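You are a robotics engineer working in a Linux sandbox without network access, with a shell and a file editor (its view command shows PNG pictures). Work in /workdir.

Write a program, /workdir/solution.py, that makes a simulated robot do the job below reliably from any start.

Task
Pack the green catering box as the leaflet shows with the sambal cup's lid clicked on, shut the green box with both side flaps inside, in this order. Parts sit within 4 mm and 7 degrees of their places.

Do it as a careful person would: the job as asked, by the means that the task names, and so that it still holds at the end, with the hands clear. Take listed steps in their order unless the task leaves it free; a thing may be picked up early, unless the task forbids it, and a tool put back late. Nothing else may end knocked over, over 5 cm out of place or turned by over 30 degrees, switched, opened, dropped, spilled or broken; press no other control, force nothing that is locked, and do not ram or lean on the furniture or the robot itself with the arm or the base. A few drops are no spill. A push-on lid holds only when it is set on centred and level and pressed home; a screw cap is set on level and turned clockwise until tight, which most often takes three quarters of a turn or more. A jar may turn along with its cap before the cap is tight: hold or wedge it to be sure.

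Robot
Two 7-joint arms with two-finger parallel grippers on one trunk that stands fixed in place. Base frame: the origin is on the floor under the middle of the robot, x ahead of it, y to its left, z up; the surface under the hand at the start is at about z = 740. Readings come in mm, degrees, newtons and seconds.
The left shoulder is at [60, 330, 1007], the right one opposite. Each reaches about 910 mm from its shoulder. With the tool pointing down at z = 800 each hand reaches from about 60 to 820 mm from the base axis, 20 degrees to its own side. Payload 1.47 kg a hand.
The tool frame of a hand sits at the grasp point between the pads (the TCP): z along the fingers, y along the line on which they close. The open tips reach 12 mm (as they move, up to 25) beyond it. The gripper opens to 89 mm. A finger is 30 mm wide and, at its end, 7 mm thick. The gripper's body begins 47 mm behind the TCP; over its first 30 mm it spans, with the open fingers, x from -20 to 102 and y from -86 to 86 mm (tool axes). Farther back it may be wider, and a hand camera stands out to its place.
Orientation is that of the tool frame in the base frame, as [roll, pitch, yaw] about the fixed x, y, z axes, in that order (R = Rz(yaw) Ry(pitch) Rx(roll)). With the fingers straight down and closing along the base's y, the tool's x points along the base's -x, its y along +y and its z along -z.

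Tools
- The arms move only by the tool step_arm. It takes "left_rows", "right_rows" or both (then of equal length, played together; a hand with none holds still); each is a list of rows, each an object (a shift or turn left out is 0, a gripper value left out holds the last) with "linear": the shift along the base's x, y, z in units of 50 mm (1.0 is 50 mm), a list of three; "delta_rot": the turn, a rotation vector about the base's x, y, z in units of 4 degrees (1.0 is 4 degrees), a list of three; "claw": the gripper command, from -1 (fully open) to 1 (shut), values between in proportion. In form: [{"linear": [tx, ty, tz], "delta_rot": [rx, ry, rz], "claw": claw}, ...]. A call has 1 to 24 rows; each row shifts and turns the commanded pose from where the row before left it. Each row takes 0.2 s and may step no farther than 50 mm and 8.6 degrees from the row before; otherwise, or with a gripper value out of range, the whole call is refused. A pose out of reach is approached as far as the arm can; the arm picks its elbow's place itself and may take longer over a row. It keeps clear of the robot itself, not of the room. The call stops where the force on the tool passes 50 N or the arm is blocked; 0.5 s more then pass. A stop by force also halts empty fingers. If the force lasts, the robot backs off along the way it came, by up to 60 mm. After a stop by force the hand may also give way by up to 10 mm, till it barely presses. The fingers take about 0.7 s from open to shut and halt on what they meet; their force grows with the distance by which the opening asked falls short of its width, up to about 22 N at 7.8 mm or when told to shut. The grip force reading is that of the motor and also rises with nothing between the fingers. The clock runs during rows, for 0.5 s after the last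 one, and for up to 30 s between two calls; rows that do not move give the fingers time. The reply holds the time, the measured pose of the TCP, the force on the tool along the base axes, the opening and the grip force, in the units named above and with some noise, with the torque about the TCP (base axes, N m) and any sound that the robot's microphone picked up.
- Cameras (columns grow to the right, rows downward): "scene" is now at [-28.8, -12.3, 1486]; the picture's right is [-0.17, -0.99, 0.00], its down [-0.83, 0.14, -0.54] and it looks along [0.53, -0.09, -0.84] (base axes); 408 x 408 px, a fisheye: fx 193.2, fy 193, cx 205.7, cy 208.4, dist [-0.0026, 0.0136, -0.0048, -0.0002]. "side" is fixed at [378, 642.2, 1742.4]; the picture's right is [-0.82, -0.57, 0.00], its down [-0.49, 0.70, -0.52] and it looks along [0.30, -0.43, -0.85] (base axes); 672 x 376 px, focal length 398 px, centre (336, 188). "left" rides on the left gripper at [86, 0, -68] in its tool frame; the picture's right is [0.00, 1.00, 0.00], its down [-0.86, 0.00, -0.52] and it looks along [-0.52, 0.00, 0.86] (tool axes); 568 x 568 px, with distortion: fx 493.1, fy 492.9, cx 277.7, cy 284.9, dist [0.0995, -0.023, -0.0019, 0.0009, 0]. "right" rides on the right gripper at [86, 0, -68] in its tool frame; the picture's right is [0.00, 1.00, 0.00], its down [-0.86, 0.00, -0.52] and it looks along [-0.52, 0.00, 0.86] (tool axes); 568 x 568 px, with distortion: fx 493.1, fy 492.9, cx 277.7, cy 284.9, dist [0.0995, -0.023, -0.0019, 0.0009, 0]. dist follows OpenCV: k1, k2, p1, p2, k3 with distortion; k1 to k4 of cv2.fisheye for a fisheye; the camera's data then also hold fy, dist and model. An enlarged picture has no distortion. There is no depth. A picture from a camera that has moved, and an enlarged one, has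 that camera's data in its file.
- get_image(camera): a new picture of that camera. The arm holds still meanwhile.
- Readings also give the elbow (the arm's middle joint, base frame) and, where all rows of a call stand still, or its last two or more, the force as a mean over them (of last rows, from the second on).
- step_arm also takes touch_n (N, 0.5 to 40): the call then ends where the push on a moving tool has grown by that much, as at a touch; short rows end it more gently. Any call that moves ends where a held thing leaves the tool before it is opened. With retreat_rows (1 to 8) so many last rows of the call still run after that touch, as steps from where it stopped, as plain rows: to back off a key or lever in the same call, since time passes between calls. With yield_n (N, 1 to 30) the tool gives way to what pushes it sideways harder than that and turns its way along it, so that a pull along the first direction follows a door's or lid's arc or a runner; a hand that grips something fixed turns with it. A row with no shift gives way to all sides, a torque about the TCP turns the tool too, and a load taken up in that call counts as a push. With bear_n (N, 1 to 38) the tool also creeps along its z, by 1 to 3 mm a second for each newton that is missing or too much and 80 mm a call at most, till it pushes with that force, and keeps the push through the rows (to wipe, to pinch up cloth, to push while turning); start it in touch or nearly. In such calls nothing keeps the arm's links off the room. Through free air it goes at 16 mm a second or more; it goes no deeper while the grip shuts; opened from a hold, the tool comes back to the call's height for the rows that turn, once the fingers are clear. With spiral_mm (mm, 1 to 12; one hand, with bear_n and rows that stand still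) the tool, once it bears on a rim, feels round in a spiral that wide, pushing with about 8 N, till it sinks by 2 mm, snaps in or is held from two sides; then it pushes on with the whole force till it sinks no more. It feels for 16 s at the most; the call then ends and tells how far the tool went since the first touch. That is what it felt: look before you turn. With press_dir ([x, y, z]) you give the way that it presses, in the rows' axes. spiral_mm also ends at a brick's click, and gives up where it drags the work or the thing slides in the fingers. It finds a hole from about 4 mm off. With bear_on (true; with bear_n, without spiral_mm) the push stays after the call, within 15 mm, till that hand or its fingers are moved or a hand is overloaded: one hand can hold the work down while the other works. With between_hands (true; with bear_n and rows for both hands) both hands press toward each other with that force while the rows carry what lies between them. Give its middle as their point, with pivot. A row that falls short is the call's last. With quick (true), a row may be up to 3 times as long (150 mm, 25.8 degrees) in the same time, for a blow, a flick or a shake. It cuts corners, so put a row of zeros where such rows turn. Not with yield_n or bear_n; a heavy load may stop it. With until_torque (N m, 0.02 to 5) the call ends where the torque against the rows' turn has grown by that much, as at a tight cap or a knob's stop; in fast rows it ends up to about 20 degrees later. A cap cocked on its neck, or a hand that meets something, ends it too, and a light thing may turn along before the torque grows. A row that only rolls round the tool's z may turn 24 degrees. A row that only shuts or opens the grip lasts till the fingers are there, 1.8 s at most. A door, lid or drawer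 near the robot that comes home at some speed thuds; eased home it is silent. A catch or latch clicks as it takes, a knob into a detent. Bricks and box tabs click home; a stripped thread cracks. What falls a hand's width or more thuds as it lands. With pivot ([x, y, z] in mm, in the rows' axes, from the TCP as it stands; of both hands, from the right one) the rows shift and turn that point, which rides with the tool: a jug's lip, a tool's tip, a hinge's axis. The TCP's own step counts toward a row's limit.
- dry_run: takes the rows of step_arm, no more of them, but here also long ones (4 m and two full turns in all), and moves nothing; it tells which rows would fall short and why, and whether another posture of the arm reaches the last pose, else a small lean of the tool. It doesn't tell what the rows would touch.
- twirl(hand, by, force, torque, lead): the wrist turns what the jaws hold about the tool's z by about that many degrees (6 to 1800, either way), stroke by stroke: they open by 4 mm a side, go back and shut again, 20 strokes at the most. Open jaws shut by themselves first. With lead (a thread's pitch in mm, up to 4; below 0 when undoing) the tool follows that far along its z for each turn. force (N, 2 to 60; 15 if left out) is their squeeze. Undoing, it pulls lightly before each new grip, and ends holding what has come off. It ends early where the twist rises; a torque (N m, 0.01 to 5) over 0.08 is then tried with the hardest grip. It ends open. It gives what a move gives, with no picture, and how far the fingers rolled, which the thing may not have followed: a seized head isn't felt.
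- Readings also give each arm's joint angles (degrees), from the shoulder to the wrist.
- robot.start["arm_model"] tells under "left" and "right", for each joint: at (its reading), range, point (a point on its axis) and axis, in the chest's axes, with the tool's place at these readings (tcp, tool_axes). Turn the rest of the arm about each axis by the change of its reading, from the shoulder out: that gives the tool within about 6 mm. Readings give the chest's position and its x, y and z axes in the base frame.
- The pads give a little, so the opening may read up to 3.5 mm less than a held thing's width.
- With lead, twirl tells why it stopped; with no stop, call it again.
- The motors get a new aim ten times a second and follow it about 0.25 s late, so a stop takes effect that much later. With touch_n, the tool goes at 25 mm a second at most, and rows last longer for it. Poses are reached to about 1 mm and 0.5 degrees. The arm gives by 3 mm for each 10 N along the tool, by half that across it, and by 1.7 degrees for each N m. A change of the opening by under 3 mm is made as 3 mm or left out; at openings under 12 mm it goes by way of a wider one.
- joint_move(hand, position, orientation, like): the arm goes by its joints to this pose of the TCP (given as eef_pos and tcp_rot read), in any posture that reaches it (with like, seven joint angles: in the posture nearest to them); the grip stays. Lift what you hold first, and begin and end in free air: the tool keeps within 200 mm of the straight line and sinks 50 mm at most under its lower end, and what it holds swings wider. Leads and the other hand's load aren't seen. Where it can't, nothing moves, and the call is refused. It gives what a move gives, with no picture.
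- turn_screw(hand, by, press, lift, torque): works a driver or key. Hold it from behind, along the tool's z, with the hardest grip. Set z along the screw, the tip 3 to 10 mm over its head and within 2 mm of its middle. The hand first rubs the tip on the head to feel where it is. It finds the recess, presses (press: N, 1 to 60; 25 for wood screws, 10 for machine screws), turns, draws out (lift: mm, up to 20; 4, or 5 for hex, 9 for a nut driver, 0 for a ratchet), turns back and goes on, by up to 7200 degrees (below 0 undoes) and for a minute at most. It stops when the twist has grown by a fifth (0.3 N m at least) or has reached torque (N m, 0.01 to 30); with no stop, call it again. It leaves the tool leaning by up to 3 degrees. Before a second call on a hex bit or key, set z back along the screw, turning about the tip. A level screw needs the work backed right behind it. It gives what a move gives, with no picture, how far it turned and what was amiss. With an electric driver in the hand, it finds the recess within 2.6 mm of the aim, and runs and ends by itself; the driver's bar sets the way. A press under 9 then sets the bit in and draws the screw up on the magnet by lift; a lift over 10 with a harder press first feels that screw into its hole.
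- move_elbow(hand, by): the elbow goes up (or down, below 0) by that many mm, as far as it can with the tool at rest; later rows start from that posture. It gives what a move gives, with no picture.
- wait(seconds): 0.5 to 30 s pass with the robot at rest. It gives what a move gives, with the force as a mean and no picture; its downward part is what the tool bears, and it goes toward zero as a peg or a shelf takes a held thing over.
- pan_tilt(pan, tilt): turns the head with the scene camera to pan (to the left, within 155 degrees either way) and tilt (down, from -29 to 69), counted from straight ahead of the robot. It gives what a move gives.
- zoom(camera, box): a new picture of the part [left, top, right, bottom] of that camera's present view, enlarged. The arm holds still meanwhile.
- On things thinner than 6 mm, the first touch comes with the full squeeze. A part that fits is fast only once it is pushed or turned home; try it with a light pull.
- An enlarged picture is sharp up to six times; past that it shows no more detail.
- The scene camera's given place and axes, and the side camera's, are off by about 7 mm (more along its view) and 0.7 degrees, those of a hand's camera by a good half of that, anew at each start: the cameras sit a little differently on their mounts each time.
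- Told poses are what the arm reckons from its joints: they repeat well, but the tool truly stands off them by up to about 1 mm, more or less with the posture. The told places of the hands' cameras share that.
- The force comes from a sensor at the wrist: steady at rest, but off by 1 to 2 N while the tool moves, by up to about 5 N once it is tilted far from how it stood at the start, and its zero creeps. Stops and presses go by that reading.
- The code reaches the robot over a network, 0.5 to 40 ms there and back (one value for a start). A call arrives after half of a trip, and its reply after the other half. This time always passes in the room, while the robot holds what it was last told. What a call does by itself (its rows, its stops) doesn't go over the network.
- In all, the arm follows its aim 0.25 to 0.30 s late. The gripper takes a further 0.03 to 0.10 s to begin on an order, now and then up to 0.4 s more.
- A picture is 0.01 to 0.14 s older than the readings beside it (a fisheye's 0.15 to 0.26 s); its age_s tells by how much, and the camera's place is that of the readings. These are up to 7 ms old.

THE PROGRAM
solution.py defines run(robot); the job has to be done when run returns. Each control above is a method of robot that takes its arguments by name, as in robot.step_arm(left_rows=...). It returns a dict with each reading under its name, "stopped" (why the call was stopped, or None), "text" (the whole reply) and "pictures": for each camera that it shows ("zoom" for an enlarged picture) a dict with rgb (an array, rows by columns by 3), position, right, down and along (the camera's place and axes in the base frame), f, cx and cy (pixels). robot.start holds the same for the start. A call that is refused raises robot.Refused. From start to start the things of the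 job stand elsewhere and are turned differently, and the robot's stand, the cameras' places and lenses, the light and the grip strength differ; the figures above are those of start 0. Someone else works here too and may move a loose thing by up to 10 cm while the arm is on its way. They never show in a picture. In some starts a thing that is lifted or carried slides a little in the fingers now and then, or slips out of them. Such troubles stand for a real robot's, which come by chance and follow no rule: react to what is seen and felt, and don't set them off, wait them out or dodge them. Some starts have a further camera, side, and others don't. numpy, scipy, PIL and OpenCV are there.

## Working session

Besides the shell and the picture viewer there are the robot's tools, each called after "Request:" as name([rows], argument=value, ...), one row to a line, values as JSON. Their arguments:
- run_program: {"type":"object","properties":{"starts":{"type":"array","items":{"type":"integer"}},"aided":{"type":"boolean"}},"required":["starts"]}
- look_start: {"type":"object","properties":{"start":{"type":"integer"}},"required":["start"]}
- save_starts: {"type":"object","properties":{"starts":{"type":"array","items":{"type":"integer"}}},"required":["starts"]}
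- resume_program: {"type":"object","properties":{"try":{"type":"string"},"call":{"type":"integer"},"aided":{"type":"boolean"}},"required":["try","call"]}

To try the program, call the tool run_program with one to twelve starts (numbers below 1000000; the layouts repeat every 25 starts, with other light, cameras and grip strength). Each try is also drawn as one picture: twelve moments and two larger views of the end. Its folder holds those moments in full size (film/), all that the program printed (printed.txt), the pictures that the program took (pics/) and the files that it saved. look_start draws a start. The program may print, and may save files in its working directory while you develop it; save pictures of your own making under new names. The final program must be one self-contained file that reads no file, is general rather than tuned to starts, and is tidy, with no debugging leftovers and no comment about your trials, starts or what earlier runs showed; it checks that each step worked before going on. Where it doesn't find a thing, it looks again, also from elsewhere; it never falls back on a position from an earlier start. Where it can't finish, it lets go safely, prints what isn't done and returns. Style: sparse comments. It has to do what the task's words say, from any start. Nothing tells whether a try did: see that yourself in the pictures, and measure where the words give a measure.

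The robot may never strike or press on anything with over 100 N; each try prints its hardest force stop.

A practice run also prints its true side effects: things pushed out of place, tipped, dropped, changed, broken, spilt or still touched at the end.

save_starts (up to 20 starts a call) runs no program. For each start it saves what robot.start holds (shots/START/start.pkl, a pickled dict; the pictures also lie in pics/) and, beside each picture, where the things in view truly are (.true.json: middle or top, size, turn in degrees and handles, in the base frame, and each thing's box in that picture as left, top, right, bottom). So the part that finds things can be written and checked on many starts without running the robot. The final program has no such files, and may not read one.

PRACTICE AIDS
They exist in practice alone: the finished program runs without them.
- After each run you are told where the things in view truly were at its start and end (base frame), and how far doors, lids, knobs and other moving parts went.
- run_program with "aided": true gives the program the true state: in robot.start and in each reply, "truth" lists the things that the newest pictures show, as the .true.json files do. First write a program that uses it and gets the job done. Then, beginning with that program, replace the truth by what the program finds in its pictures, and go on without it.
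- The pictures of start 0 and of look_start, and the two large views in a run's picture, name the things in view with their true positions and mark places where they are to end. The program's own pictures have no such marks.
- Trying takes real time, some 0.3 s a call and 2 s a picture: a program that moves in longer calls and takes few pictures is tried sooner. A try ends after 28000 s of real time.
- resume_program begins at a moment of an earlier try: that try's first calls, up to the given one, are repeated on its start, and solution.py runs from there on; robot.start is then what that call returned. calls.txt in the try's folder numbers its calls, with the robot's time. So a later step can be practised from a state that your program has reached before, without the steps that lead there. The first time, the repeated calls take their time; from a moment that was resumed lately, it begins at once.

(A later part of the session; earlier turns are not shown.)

```bash
cd /workdir && cat src/c_things.py src/f_plan.py
```

```text
# ---------------------------------------------------------------- the things, each with its origin in the middle of its base

RIM = (105.5, 69.1, 56.7)
FOOT = (95, 62.8)
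LID = (101.9, 139.5)
LID_AT_REST = 105.0
HALF_SHUT = 48.0
FOLDED = 98.0
FLAP = [(0, 22.5), (18, 20), (26, 12), (47.5, 15), (47.5, 73), (0, 136)]
DIVIDERS = [((-23.7, -58), (-23.7, 58)), ((-23.7, 8.2), (86, 8.2)), ((-86, -23.6), (-23.7, -23.6)),
            ((26.3, -58), (26.3, 8.2)), ((59, -58), (59, 8.2))]
EDGES = [(-86.7, -58.8), (86.7, -58.8), (86.7, 58.8), (-86.7, 58.8)]
WALLS = [(a, b, 19.3) for a, b in DIVIDERS] + [(a, b, 25.5) for a, b in zip(EDGES, EDGES[1:] + EDGES[:1])]
SIZE = {'box': (211, 138, 57), 'liner': (176, 120, 26), 'rice': (54, 75, 40), 'drumstick': (98, 42, 32), 'cup': (40, 40, 30),
        'cap': (45, 45, 10), 'tofu': (27, 56, 29), 'tempeh': (21, 57, 32), 'cucumber': (55, 26, 25)}
PLACE = {'liner': ('box', (0, 0, 1)), 'rice': ('liner', (-55.8, 17.7, 3)), 'drumstick': ('liner', (30.9, 33.5, 3)),
         'cup': ('liner', (0.4, -24.5, 3)), 'cap': ('cup', (0, 0, 23)), 'tofu': ('liner', (42.4, -25, 3)),
         'tempeh': ('liner', (72.8, -25, 3)), 'cucumber': ('liner', (-55.6, -40.8, 3))}
ORDER = ('liner', 'drumstick', 'rice', 'cup', 'cap', 'tofu', 'tempeh', 'cucumber')
THINGS = ('box',) + ORDER
ROUND = ('cup', 'cap')
FOODS = ('rice', 'drumstick', 'tofu', 'tempeh', 'cucumber')


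def middle(name, pose):
    return apply(pose, (0, 0, SIZE[name][2] / 2))


def lid_frame(angle):
    """In the box's frame; the lid runs along -y from its hinge, and is shut at 0."""
    return shift(0, *RIM[1:]) @ rx(-angle)


def flap_frame(side, angle, fold):
    return lid_frame(angle) @ shift(side * LID[0]) @ ry(side * fold)


def box_blocks(angle, *folds):
    parts = [block((-FOOT[0], FOOT[0]), (-FOOT[1], FOOT[1]), (0, 1)),
             block((-LID[0], LID[0]), (-LID[1], 0), (-0.5, 0.5), lid_frame(angle))]
    for side, fold in zip((-1, 1), folds):
        flap = flap_frame(side, angle, fold)
        parts += [block((-1, 0), (-66, 66), (0, 58), rz(90 - 90 * side) @ shift(FOOT[0]) @ ry(10.9)),
                  block((-1, 0), (-101, 101), (0, 57.4), rz(90 * side) @ shift(FOOT[1]) @ ry(7)),
                  block((0, side * 47.5), (-78, -13), (-0.5, 0.5), flap),
                  block((0, side * 24), (-115, -78), (-0.5, 0.5), flap)]
    return parts


def solid(name):
    x, y, z = np.array(SIZE[name]) / (2, 2, 1)
    if name == 'liner':
        return [block((-x, x), (-y, y), (0, 3))] + [
            block((min(a[0], b[0]) - 1, max(a[0], b[0]) + 1), (min(a[1], b[1]) - 1, max(a[1], b[1]) + 1), (0, top))
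            for a, b, top in WALLS]
    if name in ROUND:
        return [block((-0.96 * x, 0.96 * x), (-0.4 * x, 0.4 * x), (0, z), rz(a)) for a in (0, 45, 90, 135)]
    if name == 'drumstick':
        return [block((-x + 3, 2), (-y + 2, y - 2), (0, z - 3)), block((2, x), (-11, 11), (3, z - 6))]
    return [block((-x + 1, x - 1), (-y + 1, y - 1), (0, z - 2))]


def alike(name):
    """The turns about the vertical that leave a thing looking the same."""
    step = 30 if name in ROUND else 360 if name in ('box', 'liner', 'drumstick') else 180
    return np.array([rz(angle) for angle in range(0, 360, step)])


class Scene:
    """Where the things are believed to be, and the angles of the box's lid and flaps."""

    def __init__(self):
        self.at, self.trodden, self.dishes = {}, [], []
        self.hinges, self.clicked = np.array([LID_AT_REST, 0, 0]), False

    def after(self, name, pose):
        """The scene as it would be with a thing at another pose."""
        then = copy.deepcopy(self)
        then.move(name, pose)
        return then

    def shape(self, name):
        return box_blocks(*self.hinges) if name == 'box' else solid(name)

    def blocks(self, *without):
        return [b for name, pose in self.at.items() if name not in without for b in carried(pose, self.shape(name))]

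    def obstacles(self, *without):
        """The things, the table, the trunk, and what lies behind the things, where the leaflet and the bottle stand."""
        room = [block((0, 1200), (-900, 900), (TABLE - 50, TABLE)), block((-200, 150), (-200, 200), (0, 1600))]
        for y in range(-600, 601, 200):
            back = max([780] + [spot[0] + 50 for spot in self.trodden if abs(spot[1] - y) < 220])
            room.append(block((0, 200), (-100, 100), (0, 310), shift(back, y, TABLE) @ ry(30)))
        return self.blocks(*without) + room

    def inside(self, name):
        if name == 'box' or not {'box', name} <= self.at.keys():
            return False
        return (np.abs(middle(name, inv(self.at['box']) @ self.at[name])[:2]) < RIM[:2]).all()

    def contents(self):
        return [name for name in ORDER if self.inside(name)]

    def move(self, name, pose):
        if name == 'box':
            self.at.update({rider: pose @ inv(self.at[name]) @ self.at[rider] for rider in self.contents()})
        if name == 'cap' and self.clicked:
            self.at['cup'] = pose @ inv(shift(*PLACE['cap'][1]))
        self.at[name] = pose
        self.trodden.append(pose[:2, 3])

    def target(self, name):
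        parent, spot = PLACE[name]
        base = self.target('cup') if name == 'cap' and self.clicked else self.at[parent]
        return shift(*base[:3, 3]) @ rz(yaw_of(self.at['box' if parent == 'box' else 'liner'])) @ shift(*spot)

    def error(self, name):
        """How far a thing is from its place, in mm and in degrees."""
        pose, target = self.at[name], self.target(name)
        turn = tilt_of(pose) if name in ROUND else norm(turn_between(pose @ alike(name), target)).min()
        return np.array([norm(middle(name, pose) - middle(name, target)), turn])

    def packed(self, name):
        if name == 'cap' or name == 'cup' and self.clicked:
            return self.clicked
        return self.inside(name) and (self.error(name) < (10, 12)).all()


# ---------------------------------------------------------------- how each thing is held

def pinch(point, heading, lean, width, depth=0.0, roll=0.0):
    """The tool's pose when the pads' lowest corner reaches depth past point."""
    corner = np.interp(abs(lean), [0, 20], [15.5, 5])
    ahead = np.sign(lean) * (15.5 * np.cos(np.radians(lean)) - corner)
    above = 15.5 * abs(np.sin(np.radians(lean))) - depth
    return shift(*point) @ rz(heading) @ rx(roll) @ shift(ahead, 0, above) @ downward(0, lean) @ shift(z=-tip(width))


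Grip = collections.namedtuple('Grip', 'width approach squeeze release drop')
GRIP = {'box': Grip(0.4, 24, 0, 14, shift(0, 0, 0.5)),
        'liner': Grip(2, 18, 0, 12, shift(0, 0, 0.5)),
        'rice': Grip(52, 72, 50, 57, shift(0, 1, 8)),
        'drumstick': Grip(39, 60, 36.5, 43, shift(1, -2, 14) @ rz(-2)),
        'cup': Grip(39.6, 60, 36, 45, shift(-0.8, 0, 0.5)),
        'cap': Grip(44.6, 62, 37, 49, shift(0, 0, 0.5)),
        'tofu': Grip(23, 44, 22.5, 28, shift(0, 0, 10)),
        'tempeh': Grip(20, 40, 17.5, 23.5, shift(0, 0, 10)),
        'cucumber': Grip(24.8, 44, 22.5, 28, shift(0, 1.5, 14))}
LEANS = (0, 12, 20, 26, 32, 38, -12, -20)
HOVER = 72.0


@functools.cache
def grasps(name):
    """Ways to hold a thing, as the tool's poses in the thing's frame, and how much each is disliked."""
    if name == 'box':
        ways = [((s * 101.5, -10, 35), h, 0, 11 * s * np.sign(h)) for s in (1, -1) for h in (-90, 90)]
        ways += [((x, -66.5, 35), h, 0, 7 if h == 0 else -7) for x in (0, -45, 45) for h in (0, 180)]
    elif name == 'liner':
        ways = [((0, 8.2, 7), h, 0, 0) for h in (0, 180)]
        ways += [((x, y, 7), h, 0, 0) for x, y in ((-23.7, 31), (26.3, -22), (59, -22)) for h in (90, -90)]
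    elif name == 'drumstick':
        ways = [((-20, 0, 14.3), h, 5, 19 if h == 0 else -19) for h in (0, 180)]
    else:
        height = {'rice': 17, 'cup': 15, 'cap': 1.5, 'tofu': 14.5, 'tempeh': 19, 'cucumber': 11.5}[name]
        headings = range(0, 360, 30) if name in ROUND else (0, 180) if name == 'cucumber' else (90, -90)
        ways = [((0, 0, height), h, 0, 0) for h in headings]
    poses = [pinch(point, h, lean, GRIP[name].width, depth, roll) for point, h, depth, roll in ways for lean in LEANS]
    return np.array(poses), np.array([abs(lean) + 12 * (lean < 0) + 0.1 * norm(w[0][:2]) for w in ways for lean in LEANS])


def fork(side, angle, fold, width=3.5, back=0.0):
    """The tool's pose, in the box's frame, when the fingers straddle a flap from above."""
    return flap_frame(side, angle, fold) @ shift(30 * side, -74 - back) @ rx(-90) @ rz(90 + 90 * side) @ shift(z=-tip(width))


# ---------------------------------------------------------------- planning

SPARE = 4.0


def raised(pose, height):
    return shift(z=height) @ pose


def hover(pose, grasp):
    """Where the tool carries a thing just before setting it down at pose."""
    return raised(pose, TABLE + HOVER - pose[2, 3]) @ grasp


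def route(arm, start, goal, body, obstacles, box, margin=10.0, spare=0.0):
    """Stops on a low, free way for the blocks that ride on the tool: straight, or round an end of the box."""
    def gap(pose):
        return clearance(carried(pose, body), obstacles, margin)

    def free(pose):
        return gap(pose) >= min(margin, first + 0.1 * apart(pose, start), last + 0.1 * apart(pose, goal))

    first, last = gap(start) - 2, max(gap(goal), 0) - 2
    sideways = [*apply(inv(box), [start[:3, 3], goal[:3, 3]])[:, 1], -30, 190]
    detours = [apply(box, [(x, y, 0) for y in ys])[:, :2] for x in (-320, -250, -190, 190, 250, 320)
               for count in (1, 2) for ys in itertools.permutations(sideways, count)]
    ways = [(0, None, np.zeros((0, 2)), ())]
    low, high = sorted((start[2, 3], goal[2, 3]))
    for height in {high, *(TABLE + h for h in (135, 180, 240, 300) if TABLE + h > low)}:
        climb = 8 * (high - low + abs(height - high))
        ways.append((climb + apart(start, goal), height, np.zeros((0, 2)), ()))
        for points, shares in itertools.product(detours, ((0.4, 0.8), (0, 1), (0, 0), (1, 1))):
            length = norm(np.diff([start[:2, 3], *points, goal[:2, 3]], axis=0)).sum()
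            ways.append((climb + length + 40 * len(points), height, points, shares[:len(points)]))
    for _, height, points, shares in sorted(ways, key=lambda way: way[0]):
        stops = [goal]
        if height:
            up, over = (raised(pose, height - pose[2, 3]) for pose in (start, goal))
            between = arm.glide(up, over, (0, *shares, 1))
            between[1:-1, :2, 3] = points
            stops = [q for p, q in zip([start, *between], [*between, goal]) if not np.allclose(p, q, atol=0.01)] or stops
        if all(map(free, stops)):
            poses = arm.path([start, *stops], 20, 8)[1:]
            if all(free(poses[k]) for k in np.argsort(np.arange(len(poses)) % 5)) and arm.solve(poses, spare)[1].all():
                return stops
    return None


def can_swing(arm, goal, obstacles, margin=25.0):
    """Whether the empty hand stays in free air if the joints turn straight to their angles at goal."""
    poses, points, _ = arm.forward(np.linspace(arm.read('joint angles'), arm.solve(goal)[0][0], 25))
    room, way = arm.off_wall(poses, points), poses[:, :3, 3]
    direct = norm(way - np.linspace(way[0], way[-1], len(way))).max() < 170 and way[:, 2].min() > way[[0, -1], 2].min() - 35
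    return direct and room.min() >= min(room[0], 0) - 1 and all(
        clearance(carried(pose, hand_blocks(arm.width)), obstacles, margin) >= margin for pose in poses[::-1])


def room_for_hand(pose, width, obstacles):
    """The least gap that the hand leaves on its way down to pose."""
    return min(clearance(carried(raised(pose, h), hand_blocks(width)), obstacles, 10) for h in (0, 25, HOVER))


def strain(arm, poses):
    """How awkward it is for an arm to come down to each pose; infinite where it cannot."""
    flat = poses.reshape(-1, 4, 4)
    joints, free = arm.solve(np.vstack([flat, raised(flat, HOVER)]), SPARE)
    cost = np.maximum(np.abs(joints[:, 6]) - 60, 0) / 6 + np.maximum(55 - joints[:, 3], 0)
    cost += np.maximum(30 - joints[:, 5], 0) + np.maximum(-arm.side * np.tile(flat[:, 1, 3], 2), 0) / 10
    return np.where(free, cost, np.inf).reshape(2, *poses.shape[:-2]).max(0)


Transfer = collections.namedtuple('Transfer', 'cost arm turn grasp opening')


def transfers(arms, scene, name, goal, leeway=0.0, enough=4):
    """Ways to take a thing to goal in one go, the best first.

    The tool takes it at scene.at[name] @ turn @ grasp and leaves it at goal @ drop @ grasp."""
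    grip, (poses, dislike) = GRIP[name], grasps(name)
    picks, places = scene.at[name] @ alike(name)[:, None] @ poses, goal @ grip.drop @ poses
    here = there = scene.obstacles(name)
    opening = grip.release + 3 if scene.inside(name) else grip.approach
    if name == 'box':
        here, there = here + carried(scene.at[name], lid_blocks(scene)), there + carried(goal, lid_blocks(scene))
    if name not in FOODS:
        here = here + scene.dishes
    options = []
    for arm in arms:
        other = carried(arm.other.rest, hand_blocks(OPEN))
        cost = dislike + strain(arm, places)
        for k in np.nonzero(np.isfinite(cost))[0]:
            gap = room_for_hand(places[k], grip.release, there + other)
            cost[k] += np.inf if gap < -2 - leeway else 5 * max(3 - gap, 0)
        useful = np.nonzero(np.isfinite(cost))[0]
        if len(useful):
            total = cost[useful] + strain(arm, picks[:, useful])
            options += [(total[t, k], arm, t, useful[k], other) for t, k in zip(*np.nonzero(np.isfinite(total)))]
    found = []
    for cost, arm, t, k, other in sorted(options, key=lambda option: option[0]):
        if sum(way.cost <= cost for way in found) >= enough:
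            break
        gap = room_for_hand(picks[t, k], opening, here + other)
        if gap > -leeway:
            found.append(Transfer(cost + 4 * max(8 - gap, 0), arm, alike(name)[t], poses[k], opening))
    return sorted(found, key=lambda way: way.cost)


def best_transfer(arms, scene, name, goal, leeway=0.0):
    """The best transfer for which there is a free way, if any; one that keeps low is preferred."""
    found = []
    for way in transfers(arms, scene, name, goal, leeway)[:6]:
        if found and way.cost > min(found)[0]:
            break
        start = hover(scene.at[name], way.turn @ way.grasp)
        body = hand_blocks(GRIP[name].width) + carried(inv(way.grasp), scene.shape(name))
        obstacles = scene.obstacles(name) + carried(way.arm.other.rest, hand_blocks(OPEN))
        stops = route(way.arm, start, hover(goal, way.grasp), body, obstacles, scene.at['box'], spare=SPARE / 2)
        if stops:
            found.append((way.cost + max(stop[2, 3] for stop in stops) - start[2, 3], len(found), way))
    return min(found)[2] if found else None


def finger_rest(arms, scene, name):
    """The best arm, and its pose, for laying the shut fingers on top of a thing in the box."""
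    base = shift(*scene.at[name][:2, 3], scene.target(name)[2, 3]) @ rz(yaw_of(scene.at['liner']))
    top = (-17, 0, 30) if name == 'drumstick' else (0, 0, SIZE[name][2] - 0.5)
    ways = [(heading, roll) for heading in (0, 180) for roll in (0, 10 if heading == 0 else -10)]
    poses = np.array([base @ pinch(top, heading, 0, 0, roll=roll) for heading, roll in ways])
    others = scene.obstacles(name)
    cost = [2 * abs(roll) + 10 * max(3 - room_for_hand(pose, 0, others), 0) for pose, (_, roll) in zip(poses, ways)]
    costs = np.array([cost + strain(arm, poses) for arm in arms])
    best, k = np.unravel_index(costs.argmin(), costs.shape)
    return (arms[best], poses[k]) if costs.min() < 100 else None


def lid_blocks(scene):
    return [scene.shape('box')[k] for k in (1, 4, 5, 8, 9)]


def can_shut(arms, box):
    stages = [(LID_AT_REST, 0, 3.5, 70), (LID_AT_REST, 0), (LID_AT_REST, FOLDED, 3.5, 20), (85, FOLDED), (85, FOLDED, 14, 85)]
    return all(arm.solve([box @ fork(-arm.side, *stage) for stage in stages], SPARE)[1].all() for arm in arms)


def box_room(pose):
    return [block((-108, 108), (-72, 72), (0, 57), pose), block((-150, 150), (72, 110), (0, 195), pose)]


def box_spots(arms, scene):
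    """Poses for the box in which both arms can shut it, the best first, each with the things that are in its way."""
    loose = {name: carried(scene.at[name], solid(name)) for name in ('liner', 'cup', 'cap') if not scene.inside(name)}
    others, spots = scene.blocks('box', *loose, *scene.contents()) + scene.dishes, []
    grid = itertools.product(range(370, 540, 32), range(-140, 141, 35), range(-120, -59, 15))
    for pose in [scene.at['box']] + [shift(x, y, TABLE) @ rz(yaw) for x, y, yaw in grid]:
        x, y, turn = pose[0, 3], pose[1, 3], abs(wrap(yaw_of(pose) + 90))
        gaps = {name: clearance(box_room(pose), blocks, 55) for name, blocks in loose.items()}
        in_way = [name for name in gaps if gaps[name] < 15]
        gap = min([clearance(box_room(pose), others, 55)] + [gaps[name] for name in gaps if name not in in_way])
        if gap > 8 and turn < 35:
            cost = turn + 0.3 * abs(y) + 0.2 * abs(x - 450) + max(400 - x, 0) - gap + 80 * len(in_way)
            spots.append((cost - 25 * (pose is scene.at['box']), pose, in_way))
    return (spot[1:] for spot in sorted(spots, key=lambda spot: spot[0]) if can_shut(arms, spot[1]))


def side_spots(scene, name, reserved=()):
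    """Free places on the table to set a thing down and take it anew, the nearest first."""
    others, spots = scene.blocks(name) + scene.dishes + list(reserved), []
    for x, y, yaw in itertools.product(range(360, 730, 60), range(-420, 421, 60), range(0, 360, 45)):
        pose = shift(x, y, TABLE) @ rz(yaw)
        gap = clearance(carried(pose, solid(name)[:1]), others, 60)
        if gap > 25:
            spots.append((norm(pose[:2, 3] - scene.at[name][:2, 3]) - 4 * gap + abs(wrap(yaw - yaw_of(scene.at[name]))), pose))
    return [pose for _, pose in sorted(spots, key=lambda spot: spot[0])]


def hard_things(arms, scene, box):
    """How many things could not go straight into the box, if it stood at that pose."""
    future, count = scene.after('box', box), 0
    for name in ORDER:
        goal = future.target(name)
        count += not transfers(arms, future, name, goal, enough=1)
        future.at[name] = goal
    return count
```

```bash
cd /workdir && cat src/d_sight.py src/e_eyes.py
```

```text
# ---------------------------------------------------------------- what the things look like

# Ranges of log(red/green), log(green/blue) and log(green), all counted from the table's grey.
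RED = [(0.5, 2.0), (-0.1, 0.35), (-2.2, 0.3)]
GLARING_RED = [(0.2, 0.5), (-0.08, 0.1), (-0.3, 0.7)]
DARK = [(-0.3, 0.3), (-0.3, 0.3), (-5, -0.75)]
TONES = {'fingers': [DARK], 'liner': [DARK], 'cap': [RED, GLARING_RED], 'cup': [RED, GLARING_RED],
         'box': [[(0.035, 0.17), (0.085, 0.32), (-1.3, 0.7)], [(-0.9, -0.15), (0.05, 0.5), (-2.2, 0.1)]],
         'rice': [[(0.015, 0.07), (0.03, 0.10), (-1.1, 0.65)]],
         'drumstick': [[(0.33, 0.6), (0.42, 1.0), (-1.6, 0.2)]],
         'tofu': [[(0.17, 0.31), (0.6, 1.2), (-1.2, 0.5)]],
         'tempeh': [[(0.27, 0.5), (0.2, 0.58), (-1.9, -0.1)]],
         'cucumber': [[(-0.5, -0.14), (0.3, 0.95), (-1.6, 0.4)]]}


def corners(xs, ys, zs):
    return np.array(list(itertools.product(xs, ys, zs)), float)


def ring(radius, height, count=40):
    angle = np.linspace(0, 2 * np.pi, count, endpoint=False)
    return np.c_[radius * np.cos(angle), radius * np.sin(angle), np.full(count, height)]


def pillow(half, powers):
    """A superellipsoid."""
    grid = np.stack(np.meshgrid(*[np.linspace(-1, 1, 9)] * 3), -1).reshape(-1, 3)
    rays = grid[np.abs(grid).max(1) == 1]
    lo, hi = np.zeros(len(rays)), np.ones(len(rays))
    for _ in range(20):
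        scale = (lo + hi) / 2
        inside = (np.abs(rays * scale[:, None]) ** np.asarray(powers)).sum(1) < 1
        lo, hi = np.where(inside, scale, lo), np.where(inside, hi, scale)
    return rays * lo[:, None] * half + (0, 0, half[2])


def drumstick(sections):
    rings = [ring(1, 0, 20)[:, [2, 0, 1]] * (0, wide, high) + (x, 0, z) for x, z, wide, high in sections]
    return [np.vstack(rings[a:b + 1]) for a, b in ((0, 5), (5, 6), (6, 7), (7, 8), (8, 11))]


SECTIONS = [(-48.7, 15.3, 2.7, 2.8), (-46, 15.2, 10, 8), (-40, 15, 16, 12), (-31, 14.7, 19.2, 14.4),
            (-20, 14.3, 20.8, 15.9), (-5, 13.8, 17.3, 13.4), (10, 12.5, 11.8, 10.8), (22, 11.1, 8.6, 7.7),
            (32, 9.9, 8.4, 8.3), (40, 9, 11.4, 10.1), (46, 8.2, 9.4, 8.3), (48.2, 7.9, 3, 3)]
FORMS = {'liner': [corners((-87.7, 87.7), (-59.8, 59.8), (0, 25.5))],
         'rice': [pillow((27.1, 37.4, 19.1), (4.1, 4.6, 4.5))],
         'tofu': [pillow((13.1, 27.5, 14.2), (7.1, 7.4, 5.6))],
         'tempeh': [pillow((10.2, 27.7, 16.1), (7.9, 8.8, 7.5))],
         'cucumber': [pillow((27, 12.5, 12.5), (3, 3, 3))],
         'drumstick': drumstick(SECTIONS),
         'cup': [ring(18.1, 30), ring(18.3, 21)],
         'cap': [np.vstack([ring(21.7, 0), ring(22.3, 9.3)])]}


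def box_form(angle, *folds):
    parts = [np.vstack([corners((-RIM[0], RIM[0]), (-RIM[1], RIM[1]), RIM[2:]),
                        corners((-FOOT[0], FOOT[0]), (-FOOT[1], FOOT[1]), (0,))]),
             apply(lid_frame(angle), corners((-LID[0], LID[0]), (-LID[1], 0), (0,)))]
    for side, fold in zip((-1, 1), folds):
        flap = apply(flap_frame(side, angle, fold), [(side * u, -s, 0) for u, s in FLAP])
        parts += [flap[[0, 1, 4, 5]], flap[1:5]]
    return parts


def wall_form(eye):
    """The faces of the liner's dividers, and the inner ones of its sides, that are turned to the eye."""
    faces = []
    for a, b, top in WALLS:
        normal = unit(np.subtract(b, a))[::-1] * (-1, 1)
        ahead = (eye[:2] - a) @ normal
        if (abs(ahead) if (a, b) in DIVIDERS else ahead) > 0.15 * eye[2]:
            faces.append(np.array([(*(end + np.sign(ahead) * normal), z) for end in (a, b) for z in (4.2, top)]))
    return faces


def pad_form(width):
    y, z = width / 2, tip(width)
    return [part for s in (1, -1) for part in (
        corners((-15, 15), (s * (y + 1.7), s * (y + 8)), (z - 45, z - 0.8)),
        corners((-13.9, 13.9), (s * y, s * (y + 2)), (z - 45, z - 1.4)))]


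# ---------------------------------------------------------------- pictures

def camera_pose(picture):
    pose = shift(*picture['position'])
    pose[:3, :3] = np.array([picture['right'], picture['down'], picture['along']]).T
    return pose


def likeness(tone, rgb):
    """How well colours, white balanced, agree with a tone."""
    r, g, b = np.moveaxis(np.log(np.maximum(rgb, 0) + 0.03), -1, 0)
    found = np.stack([r - g, g - b, g], -1)
    best = 0
    for lo, hi in np.transpose(TONES[tone], (0, 2, 1)):
        miss = np.maximum(np.maximum(lo - found, found - hi), 0) / np.minimum(0.2 * (hi - lo), (0.15, 0.15, 0.2))
        best = np.maximum(best, np.exp(-(miss ** 2).sum(-1)))
    return best


def contrast(a, b):
    """The difference between colours, with more weight on hue than on brightness."""
    return norm((a - b) @ np.array([[0.33, 2, 0], [0.34, -2, 2], [0.33, 0, -2]], np.float32))


class View:
    def __init__(self, arm, picture):
        self.arm, self.width, self.load, self.picture = arm, arm.width, arm.load, picture
        self.near = carried(arm.other.pose, hand_blocks(arm.other.width) + arm.other.burden)
        self.raw = cv2.GaussianBlur(np.asarray(picture['rgb'], np.float32), (0, 0), 0.8)
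        self.tool = camera_pose(picture) @ inv(arm.told_mount)

    @property
    def camera(self):
        return self.tool @ self.arm.mount

    def project(self, points, camera=None):
        local = apply(inv(self.camera if camera is None else camera), points)
        x, y = np.moveaxis(np.clip(local[..., :2] / np.maximum(local[..., 2:], 1), -1.2, 1.2), -1, 0)
        p = self.picture
        k1, k2, p1, p2, k3 = p.get('dist', np.zeros(5))
        r = x * x + y * y
        gain = 1 + r * (k1 + r * (k2 + r * k3))
        return np.stack([p['cx'] + p['f'] * (x * gain + 2 * p1 * x * y + p2 * (r + 2 * x * x)),
                         p['cy'] + p.get('fy', p['f']) * (y * gain + 2 * p2 * x * y + p1 * (r + 2 * y * y))], -1)

    def framed(self, pixels, border=4):
        return ((pixels > border) & (pixels < np.array(self.raw.shape[1::-1]) - 1 - border)).all(-1)

    def colour(self, pixels):
        flat = pixels.reshape(len(pixels), -1, 2).astype(np.float32)
        found = cv2.remap(self.raw, flat, None, cv2.INTER_LINEAR, borderMode=cv2.BORDER_REPLICATE)
        return found.reshape(*pixels.shape[:-1], 3) / self.arm.grey

    def fingers(self):
        return [(middle, half + 1.5) for middle, half in carried(self.tool, finger_blocks(self.width))]

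    def outline(self, parts, spacing, camera=None, common=False):
        """Spots round convex parts, or round what they have in common: each between two points, with its normal."""
        local = apply(inv(self.camera if camera is None else camera), np.vstack(parts))
        flat = self.picture['f'] * local[:, :2] / np.maximum(local[:, 2:], 15)
        spots, fences = [], []
        for first, part in zip(np.cumsum([0] + [len(p) for p in parts]), parts):
            a = first + cv2.convexHull(flat[first:first + len(part)].astype(np.float32), returnPoints=False).ravel()
            b = np.roll(a, -1)
            length = norm(flat[b] - flat[a]) + 1e-9
            normal = unit(flat[b] - flat[a])[:, ::-1] * (1, -1)
            along = np.arange(spacing / 2, length.sum(), spacing)
            edge = np.searchsorted(np.cumsum(length), along)
            share = 1 - (np.cumsum(length)[edge] - along) / length[edge]
            edge_on = cv2.contourArea(flat[a].astype(np.float32)) < length.sum()
            spots.append(np.c_[a[edge], b[edge], share, normal[edge]][:0 if edge_on else None])
            fences.append((normal, (normal * flat[a]).sum(1)))
        spots = np.vstack(spots)
        a, b, share, normal = spots[:, 0].astype(int), spots[:, 1].astype(int), spots[:, 2:3], spots[:, 3:]
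        probe = flat[a] + share * (flat[b] - flat[a]) + (-0.5 if common else 1.5) * normal
        outside = np.array([(probe @ n.T > offset).any(1) for n, offset in fences])
        free = ~outside.any(0) if common else outside.all(0)
        depth = np.maximum(local[:, 2:], 15)
        share = share * depth[a] / (share * depth[a] + (1 - share) * depth[b])
        return a[free], b[free], share[free], normal[free]

    def edges(self, tone, pixels, normals, reach):
        """At each pixel along the normals: how sure it is that the thing ends there, and where exactly."""
        steps = np.arange(-reach - 5, reach + 5.5)
        line = pixels[:, None] + steps[:, None] * normals[:, None]
        aside = 1.2 * normals[:, None, ::-1] * (1, -1)
        rgb = sum(self.colour(line + k * aside) for k in (-1, 0, 1)) / 3
        if tone == 'walls':  # darker than the level faces above and below them
            light = np.log(rgb.mean(-1) + 0.05)
            slope, faint = np.maximum(light[:, 2:] - light[:, :-2], 0), 0.08
            fitting = likeness('liner', rgb[:, 2:-8]) * likeness('liner', rgb[:, 7:-3] / 2)
        else:
            slope, like = contrast(rgb[:, 2:], rgb[:, :-2]), likeness(tone, rgb)
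            faint, fitting = 0.012 + 0.03 * rgb[:, 5:-5, 1], like[:, 2:-8] * (1 - 0.75 * like[:, 8:-2] * (tone != 'rice'))
        here, before, after = slope[:, 4:-4], slope[:, 3:-5], slope[:, 5:-3]
        sharp = np.maximum(here - (slope[:, :-8] + slope[:, 8:]) / 2, here / 5) * ((here >= before) & (here > after))
        sure = sharp / (sharp + faint) * (0.12 + fitting)
        return sure, steps[5:-5] + np.clip((after - before) / (4 * here - 2 * before - 2 * after + 1e-9), -1, 1)


def best_guess(slope, profiles, pull, reach):
    """Of many trial steps, the one that brings most of the outline onto edges."""
    blurred = cv2.GaussianBlur(np.pad(profiles, ((0, 0), (4, 4))), (0, 1), reach / 10 + 0.5)
    spread = np.linalg.cholesky(np.linalg.inv(slope.T @ slope / len(slope) / (0.45 * reach) ** 2 + pull))
    dice, step = np.random.default_rng(0), np.zeros(len(pull))
    for scale in (1, 0.35):
        trials = np.vstack([step, step + scale * dice.normal(size=(600, len(step))) @ spread.T])
        column = np.clip(np.rint(trials @ slope.T) + reach + 4, 0, 2 * reach + 8).astype(int)
        step = trials[blurred[np.arange(len(slope)), column].sum(1).argmax()]
    return step


def adjust(terms, start, spread, reaches):
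    """Finds the values for which outlines lie on the pictures' edges.

    Each term is (view, tone, covering blocks, model), where model(values) gives the camera's pose and the parts.
    Returns the values, how well the outlines agree with the edges (0 to 1), and the most that a view shows of one."""
    values, pull = np.array(start, float), np.diag(1 / np.square(spread))
    for reach in reaches:
        found, shown = [], 0.0
        for view, tone, cover, model in terms:
            camera, parts = model(values)
            if not parts:
                continue
            a, b, share, normals = view.outline(parts, 5, camera, common=tone == 'cup')

            def spots(form):
                points = np.vstack(form)
                return points[a] + share * (points[b] - points[a])

            pixels = view.project(spots(parts), camera)
            seen = view.framed(pixels) & ~hidden(cover, spots(parts), camera[:3, 3])
            if seen.any():
                shown = max(shown, seen.mean())
                a, b, share, normals, pixels = a[seen], b[seen], share[seen], normals[seen], pixels[seen]
                varied = [model(values + 0.02 * step) for step in np.eye(len(values))]
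                slope = np.array([((view.project(spots(p), c) - pixels) * normals).sum(1) / 0.02 for c, p in varied])
                found.append((slope.T, *view.edges(tone, pixels, normals, reach)))
        if not found:
            return values, 0.0, 0.0
        slope, profiles, places = (np.vstack(part) for part in zip(*found))
        step = best_guess(slope, profiles, pull, reach) if reach > 5 else np.zeros(len(values))
        width = max(3, 0.4 * reach)
        best = (profiles * np.exp(-0.7 * ((places - (slope @ step)[:, None]) / width) ** 2)).argmax(1)
        miss, sure = places[np.arange(len(best)), best], profiles[np.arange(len(best)), best]
        for scale in np.geomspace(width, width / 3, 5):
            weight = 2.7 * sure / (1 + ((miss - slope @ step) / scale) ** 2) ** 2 / width ** 2
            step = np.linalg.solve((slope.T * weight) @ slope + pull, slope.T @ (weight * miss) - pull @ (values - start))
        values += step
    agreement = np.minimum(sure / 0.5, 1) * np.exp(-((miss - slope @ step) / 2.5) ** 2)
    return values, agreement.sum() / max(len(miss), 25), shown


def nudged(pose, values):
    """A pose shifted along and turned about its own axes."""
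    return pose @ shift(*values[:3]) @ spin(values[3:6])


# ---------------------------------------------------------------- finding the things

CELL = 3.0
GRID = np.stack(np.meshgrid(np.arange(255, 920, CELL), np.arange(-590, 600, CELL), indexing='ij'), -1)


def form(name, pose, hinges):
    return [apply(pose, part) for part in (box_form(*hinges) if name == 'box' else FORMS[name])]


def plan_view(views, height, cover):
    """What each view shows of a level plane: the cells that it sees, and their colours."""
    points = np.c_[GRID.reshape(-1, 2), np.full(GRID.size // 2, height)]
    layers = []
    for view in views:
        pixels = view.project(points)
        cells = np.nonzero(view.framed(pixels))[0]
        cells = cells[~hidden(view.fingers() + cover, points[cells], view.camera[:3, 3])]
        if len(cells):
            layers.append((cells, view.colour(np.resize(pixels[cells], (len(cells) // 500 + 1, 500, 2))).reshape(-1, 3)[:len(cells)]))
    return layers


def candidates(name, layers, count):
    """Where a thing's colour fills its footprint but not the ground round it: (score, x, y, yaw)."""
    like, seen, light = np.zeros((3, *GRID.shape[:2]), np.float32)
    for cells, colours in layers:
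        like.flat[cells] += likeness(name, colours)
        light.flat[cells] = np.minimum(colours[:, 1], np.where(seen.flat[cells], light.flat[cells], np.inf))
        seen.flat[cells] += 1
    like, seen = like / np.maximum(seen, 1), np.minimum(seen, 1)
    if name == 'rice':  # it shares its hue with the steel dish, but is light from every side
        around = cv2.GaussianBlur(light, (0, 0), 30 / CELL) / (cv2.GaussianBlur(seen, (0, 0), 30 / CELL) + 1e-6)
        like *= np.clip((light / (around + 1e-6) - 1) / 0.12, 0, 1)
    half = np.array(SIZE[name][:2]) / 2
    span = CELL * np.arange(-(norm(half) + 25) // CELL, (norm(half) + 25) // CELL + 2)
    patch = np.stack(np.meshgrid(span, span, indexing='ij'), -1)

    def mean(mask):
        mask = (mask / mask.sum()).astype(np.float32)
        return cv2.filter2D(like, -1, mask, borderType=0) / np.maximum(cv2.filter2D(seen, -1, mask, borderType=0), 0.5)

    yaws = [0] if name in ROUND else np.arange(0, 180, 10)
    scores = []
    for yaw in yaws:
        beyond = norm(patch) - half[0] if name in ROUND else (np.abs(patch @ rz(yaw)[:2, :2]) - half).max(-1)
        scores.append(mean(beyond < -3) - mean((beyond > 5) & (beyond < 20)))
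    best, turn = np.max(scores, 0), np.argmax(scores, 0)
    found = []
    while len(found) < count and best.max() > 0.1:
        cell = np.unravel_index(best.argmax(), best.shape)
        found.append((best[cell], *GRID[cell], yaws[turn[cell]]))
        best[norm(GRID - GRID[cell]) < max(25, 0.6 * half.min())] = 0
    return found


# How far a fit may stray from its guess, along and about three axes.
UPRIGHT = (30, 30, 0.01, 0.01, 0.01, 20)
ANY_LEVEL = (30, 30, 2, 0.01, 0.01, 20)
NEARBY = (3, 3, 0.01, 0.01, 0.01, 1)
ANY_WAY = (10, 10, 6, 10, 10, 10)
BETWEEN_PADS = (6, 0.5, 3, 0.3, 5, 0.5)

Fit = collections.namedtuple('Fit', 'agreement shown pose hinges')


class Eyes:
    def __init__(self, rig, scene):
        self.rig, self.scene = rig, scene

    def snap(self, arm):
        return View(arm, self.rig.call('get_image', camera=arm.name)['pictures'][arm.name])

    def cover(self, name, view):
        load = carried(view.tool @ view.load.pose, view.load.shape) if view.load and view.load.name != name else []
        return view.fingers() + view.near + load + self.scene.blocks(name)

    def balance(self, views):
        for arm in self.rig.arms:
            pixels = np.concatenate([v.raw[:350:4, ::4].reshape(-1, 3) for v in views if v.arm is arm]) + 1
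            arm.grey = (np.median(pixels / pixels[:, 1:2], 0) * np.median(pixels[:, 1])).astype(np.float32)

    def calibrate(self, views, sightings):
        """Finds how the cameras sit on the hands, from the fingers and from things seen from several sides."""
        def camera(view, values):
            return nudged(view.tool @ view.arm.told_mount, values[3 - 3 * view.arm.side:])

        def pads(view):
            return lambda values: (camera(view, values), [apply(view.tool, part) for part in pad_form(view.width)])

        def placed(name, values):
            x, y, yaw = values[13 + 3 * list(sightings).index(name):][:3]
            return self.scene.at[name] @ shift(x, y) @ rz(yaw)

        def thing(view, name):
            return lambda values: (camera(view, values), form(name, placed(name, values), self.scene.hinges + (values[12], 0, 0)))

        terms = [(view, 'fingers', carried(view.tool, finger_blocks(view.width)[1::5]), pads(view)) for view in views]
        terms += [(view, name, self.cover(name, view), thing(view, name)) for name in sightings
                  for view in sightings[name] if view.framed(view.project(self.scene.at[name][:3, 3]), -60)]
        start = np.zeros(13 + 3 * len(sightings))
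        for arm in self.rig.arms:
            offset = inv(arm.told_mount) @ arm.mount
            start[3 - 3 * arm.side:][:6] = *offset[:3, 3], *turn_between(np.eye(4), offset)
        if sightings:
            values = adjust(terms, start, [4, 4, 6, 0.7, 0.7, 0.7] * 2 + [3] + [4, 4, 2] * len(sightings), (10, 5, 3, 3))[0]
        else:
            values = adjust(terms, start, [3, 3, 5, 0.3, 0.3, 0.3] * 2 + [1], (45, 30, 15, 6, 3, 3))[0]
        for arm in self.rig.arms:
            arm.mount = nudged(arm.told_mount, values[3 - 3 * arm.side:])
        self.scene.at.update({name: placed(name, values) for name in sightings})

    def fit(self, name, views, guess, spread=UPRIGHT, reaches=(12, 5, 3, 3), axes=np.eye(4)):
        """The pose near guess that suits the views best."""
        frame = shift(*(middle(name, guess) - axes[:3, 3])) @ axes

        def pose(values):
            return nudged(frame, values) @ inv(frame) @ guess

        def model(view, parts):
            return lambda values: (view.camera, [apply(pose(values), part) for part in parts])

        def box(view):
            return lambda values: (view.camera, form('box', pose(values), self.scene.hinges + values[6:]))

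        terms = []
        for view in views:
            if not view.framed(view.project(guess[:3, 3]), -250):
                continue
            cover = self.cover(name, view)
            if name == 'liner':
                boxed = 'box' in self.scene.at and apart(guess, self.scene.at['box']) < 30
                terms += [(view, name, cover, model(view, [FORMS[name][0][1::2]] if boxed else FORMS[name])),
                          (view, 'walls', cover + carried(guess, solid(name)[1:]),
                           model(view, wall_form(apply(inv(guess), view.camera[:3, 3]))))]
            else:
                terms.append((view, name, cover, box(view) if name == 'box' else model(view, FORMS[name])))
        if name == 'box':
            spread, reaches = [*spread, 6, 5, 5], (24, *reaches)
        values, agreement, shown = adjust(terms, np.zeros(len(spread)), spread, reaches)
        return Fit(agreement, shown, pose(values), values[6:])

    def search(self, name, views):
        """Where the views show a thing most plainly."""
        fits = [Fit(0.0, 0.0, None, None)]
        layers = plan_view(views, TABLE + (55 if name == 'box' else 20), self.scene.blocks(name, *ORDER))
        for score, x, y, yaw in candidates(name, layers, 4):
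            for turn in (0, 180) if name in ('box', 'liner', 'drumstick') else (-12, 12) if name == 'rice' else (0,):
                guess = shift(x, y, TABLE + 4 * (name in FOODS)) @ rz(yaw + turn)
                fit = self.fit(name, views, guess, reaches=(40, 25, 12, 5, 3) if name == 'box' else (16, 8, 4, 3))
                plain = min(1, score / (0.45 if name in ('box', 'liner') else 0.7)) * min(1, fit.shown / 0.6)
                fits.append(fit._replace(agreement=fit.agreement * plain))
        return max(fits, key=lambda fit: fit.agreement)
```

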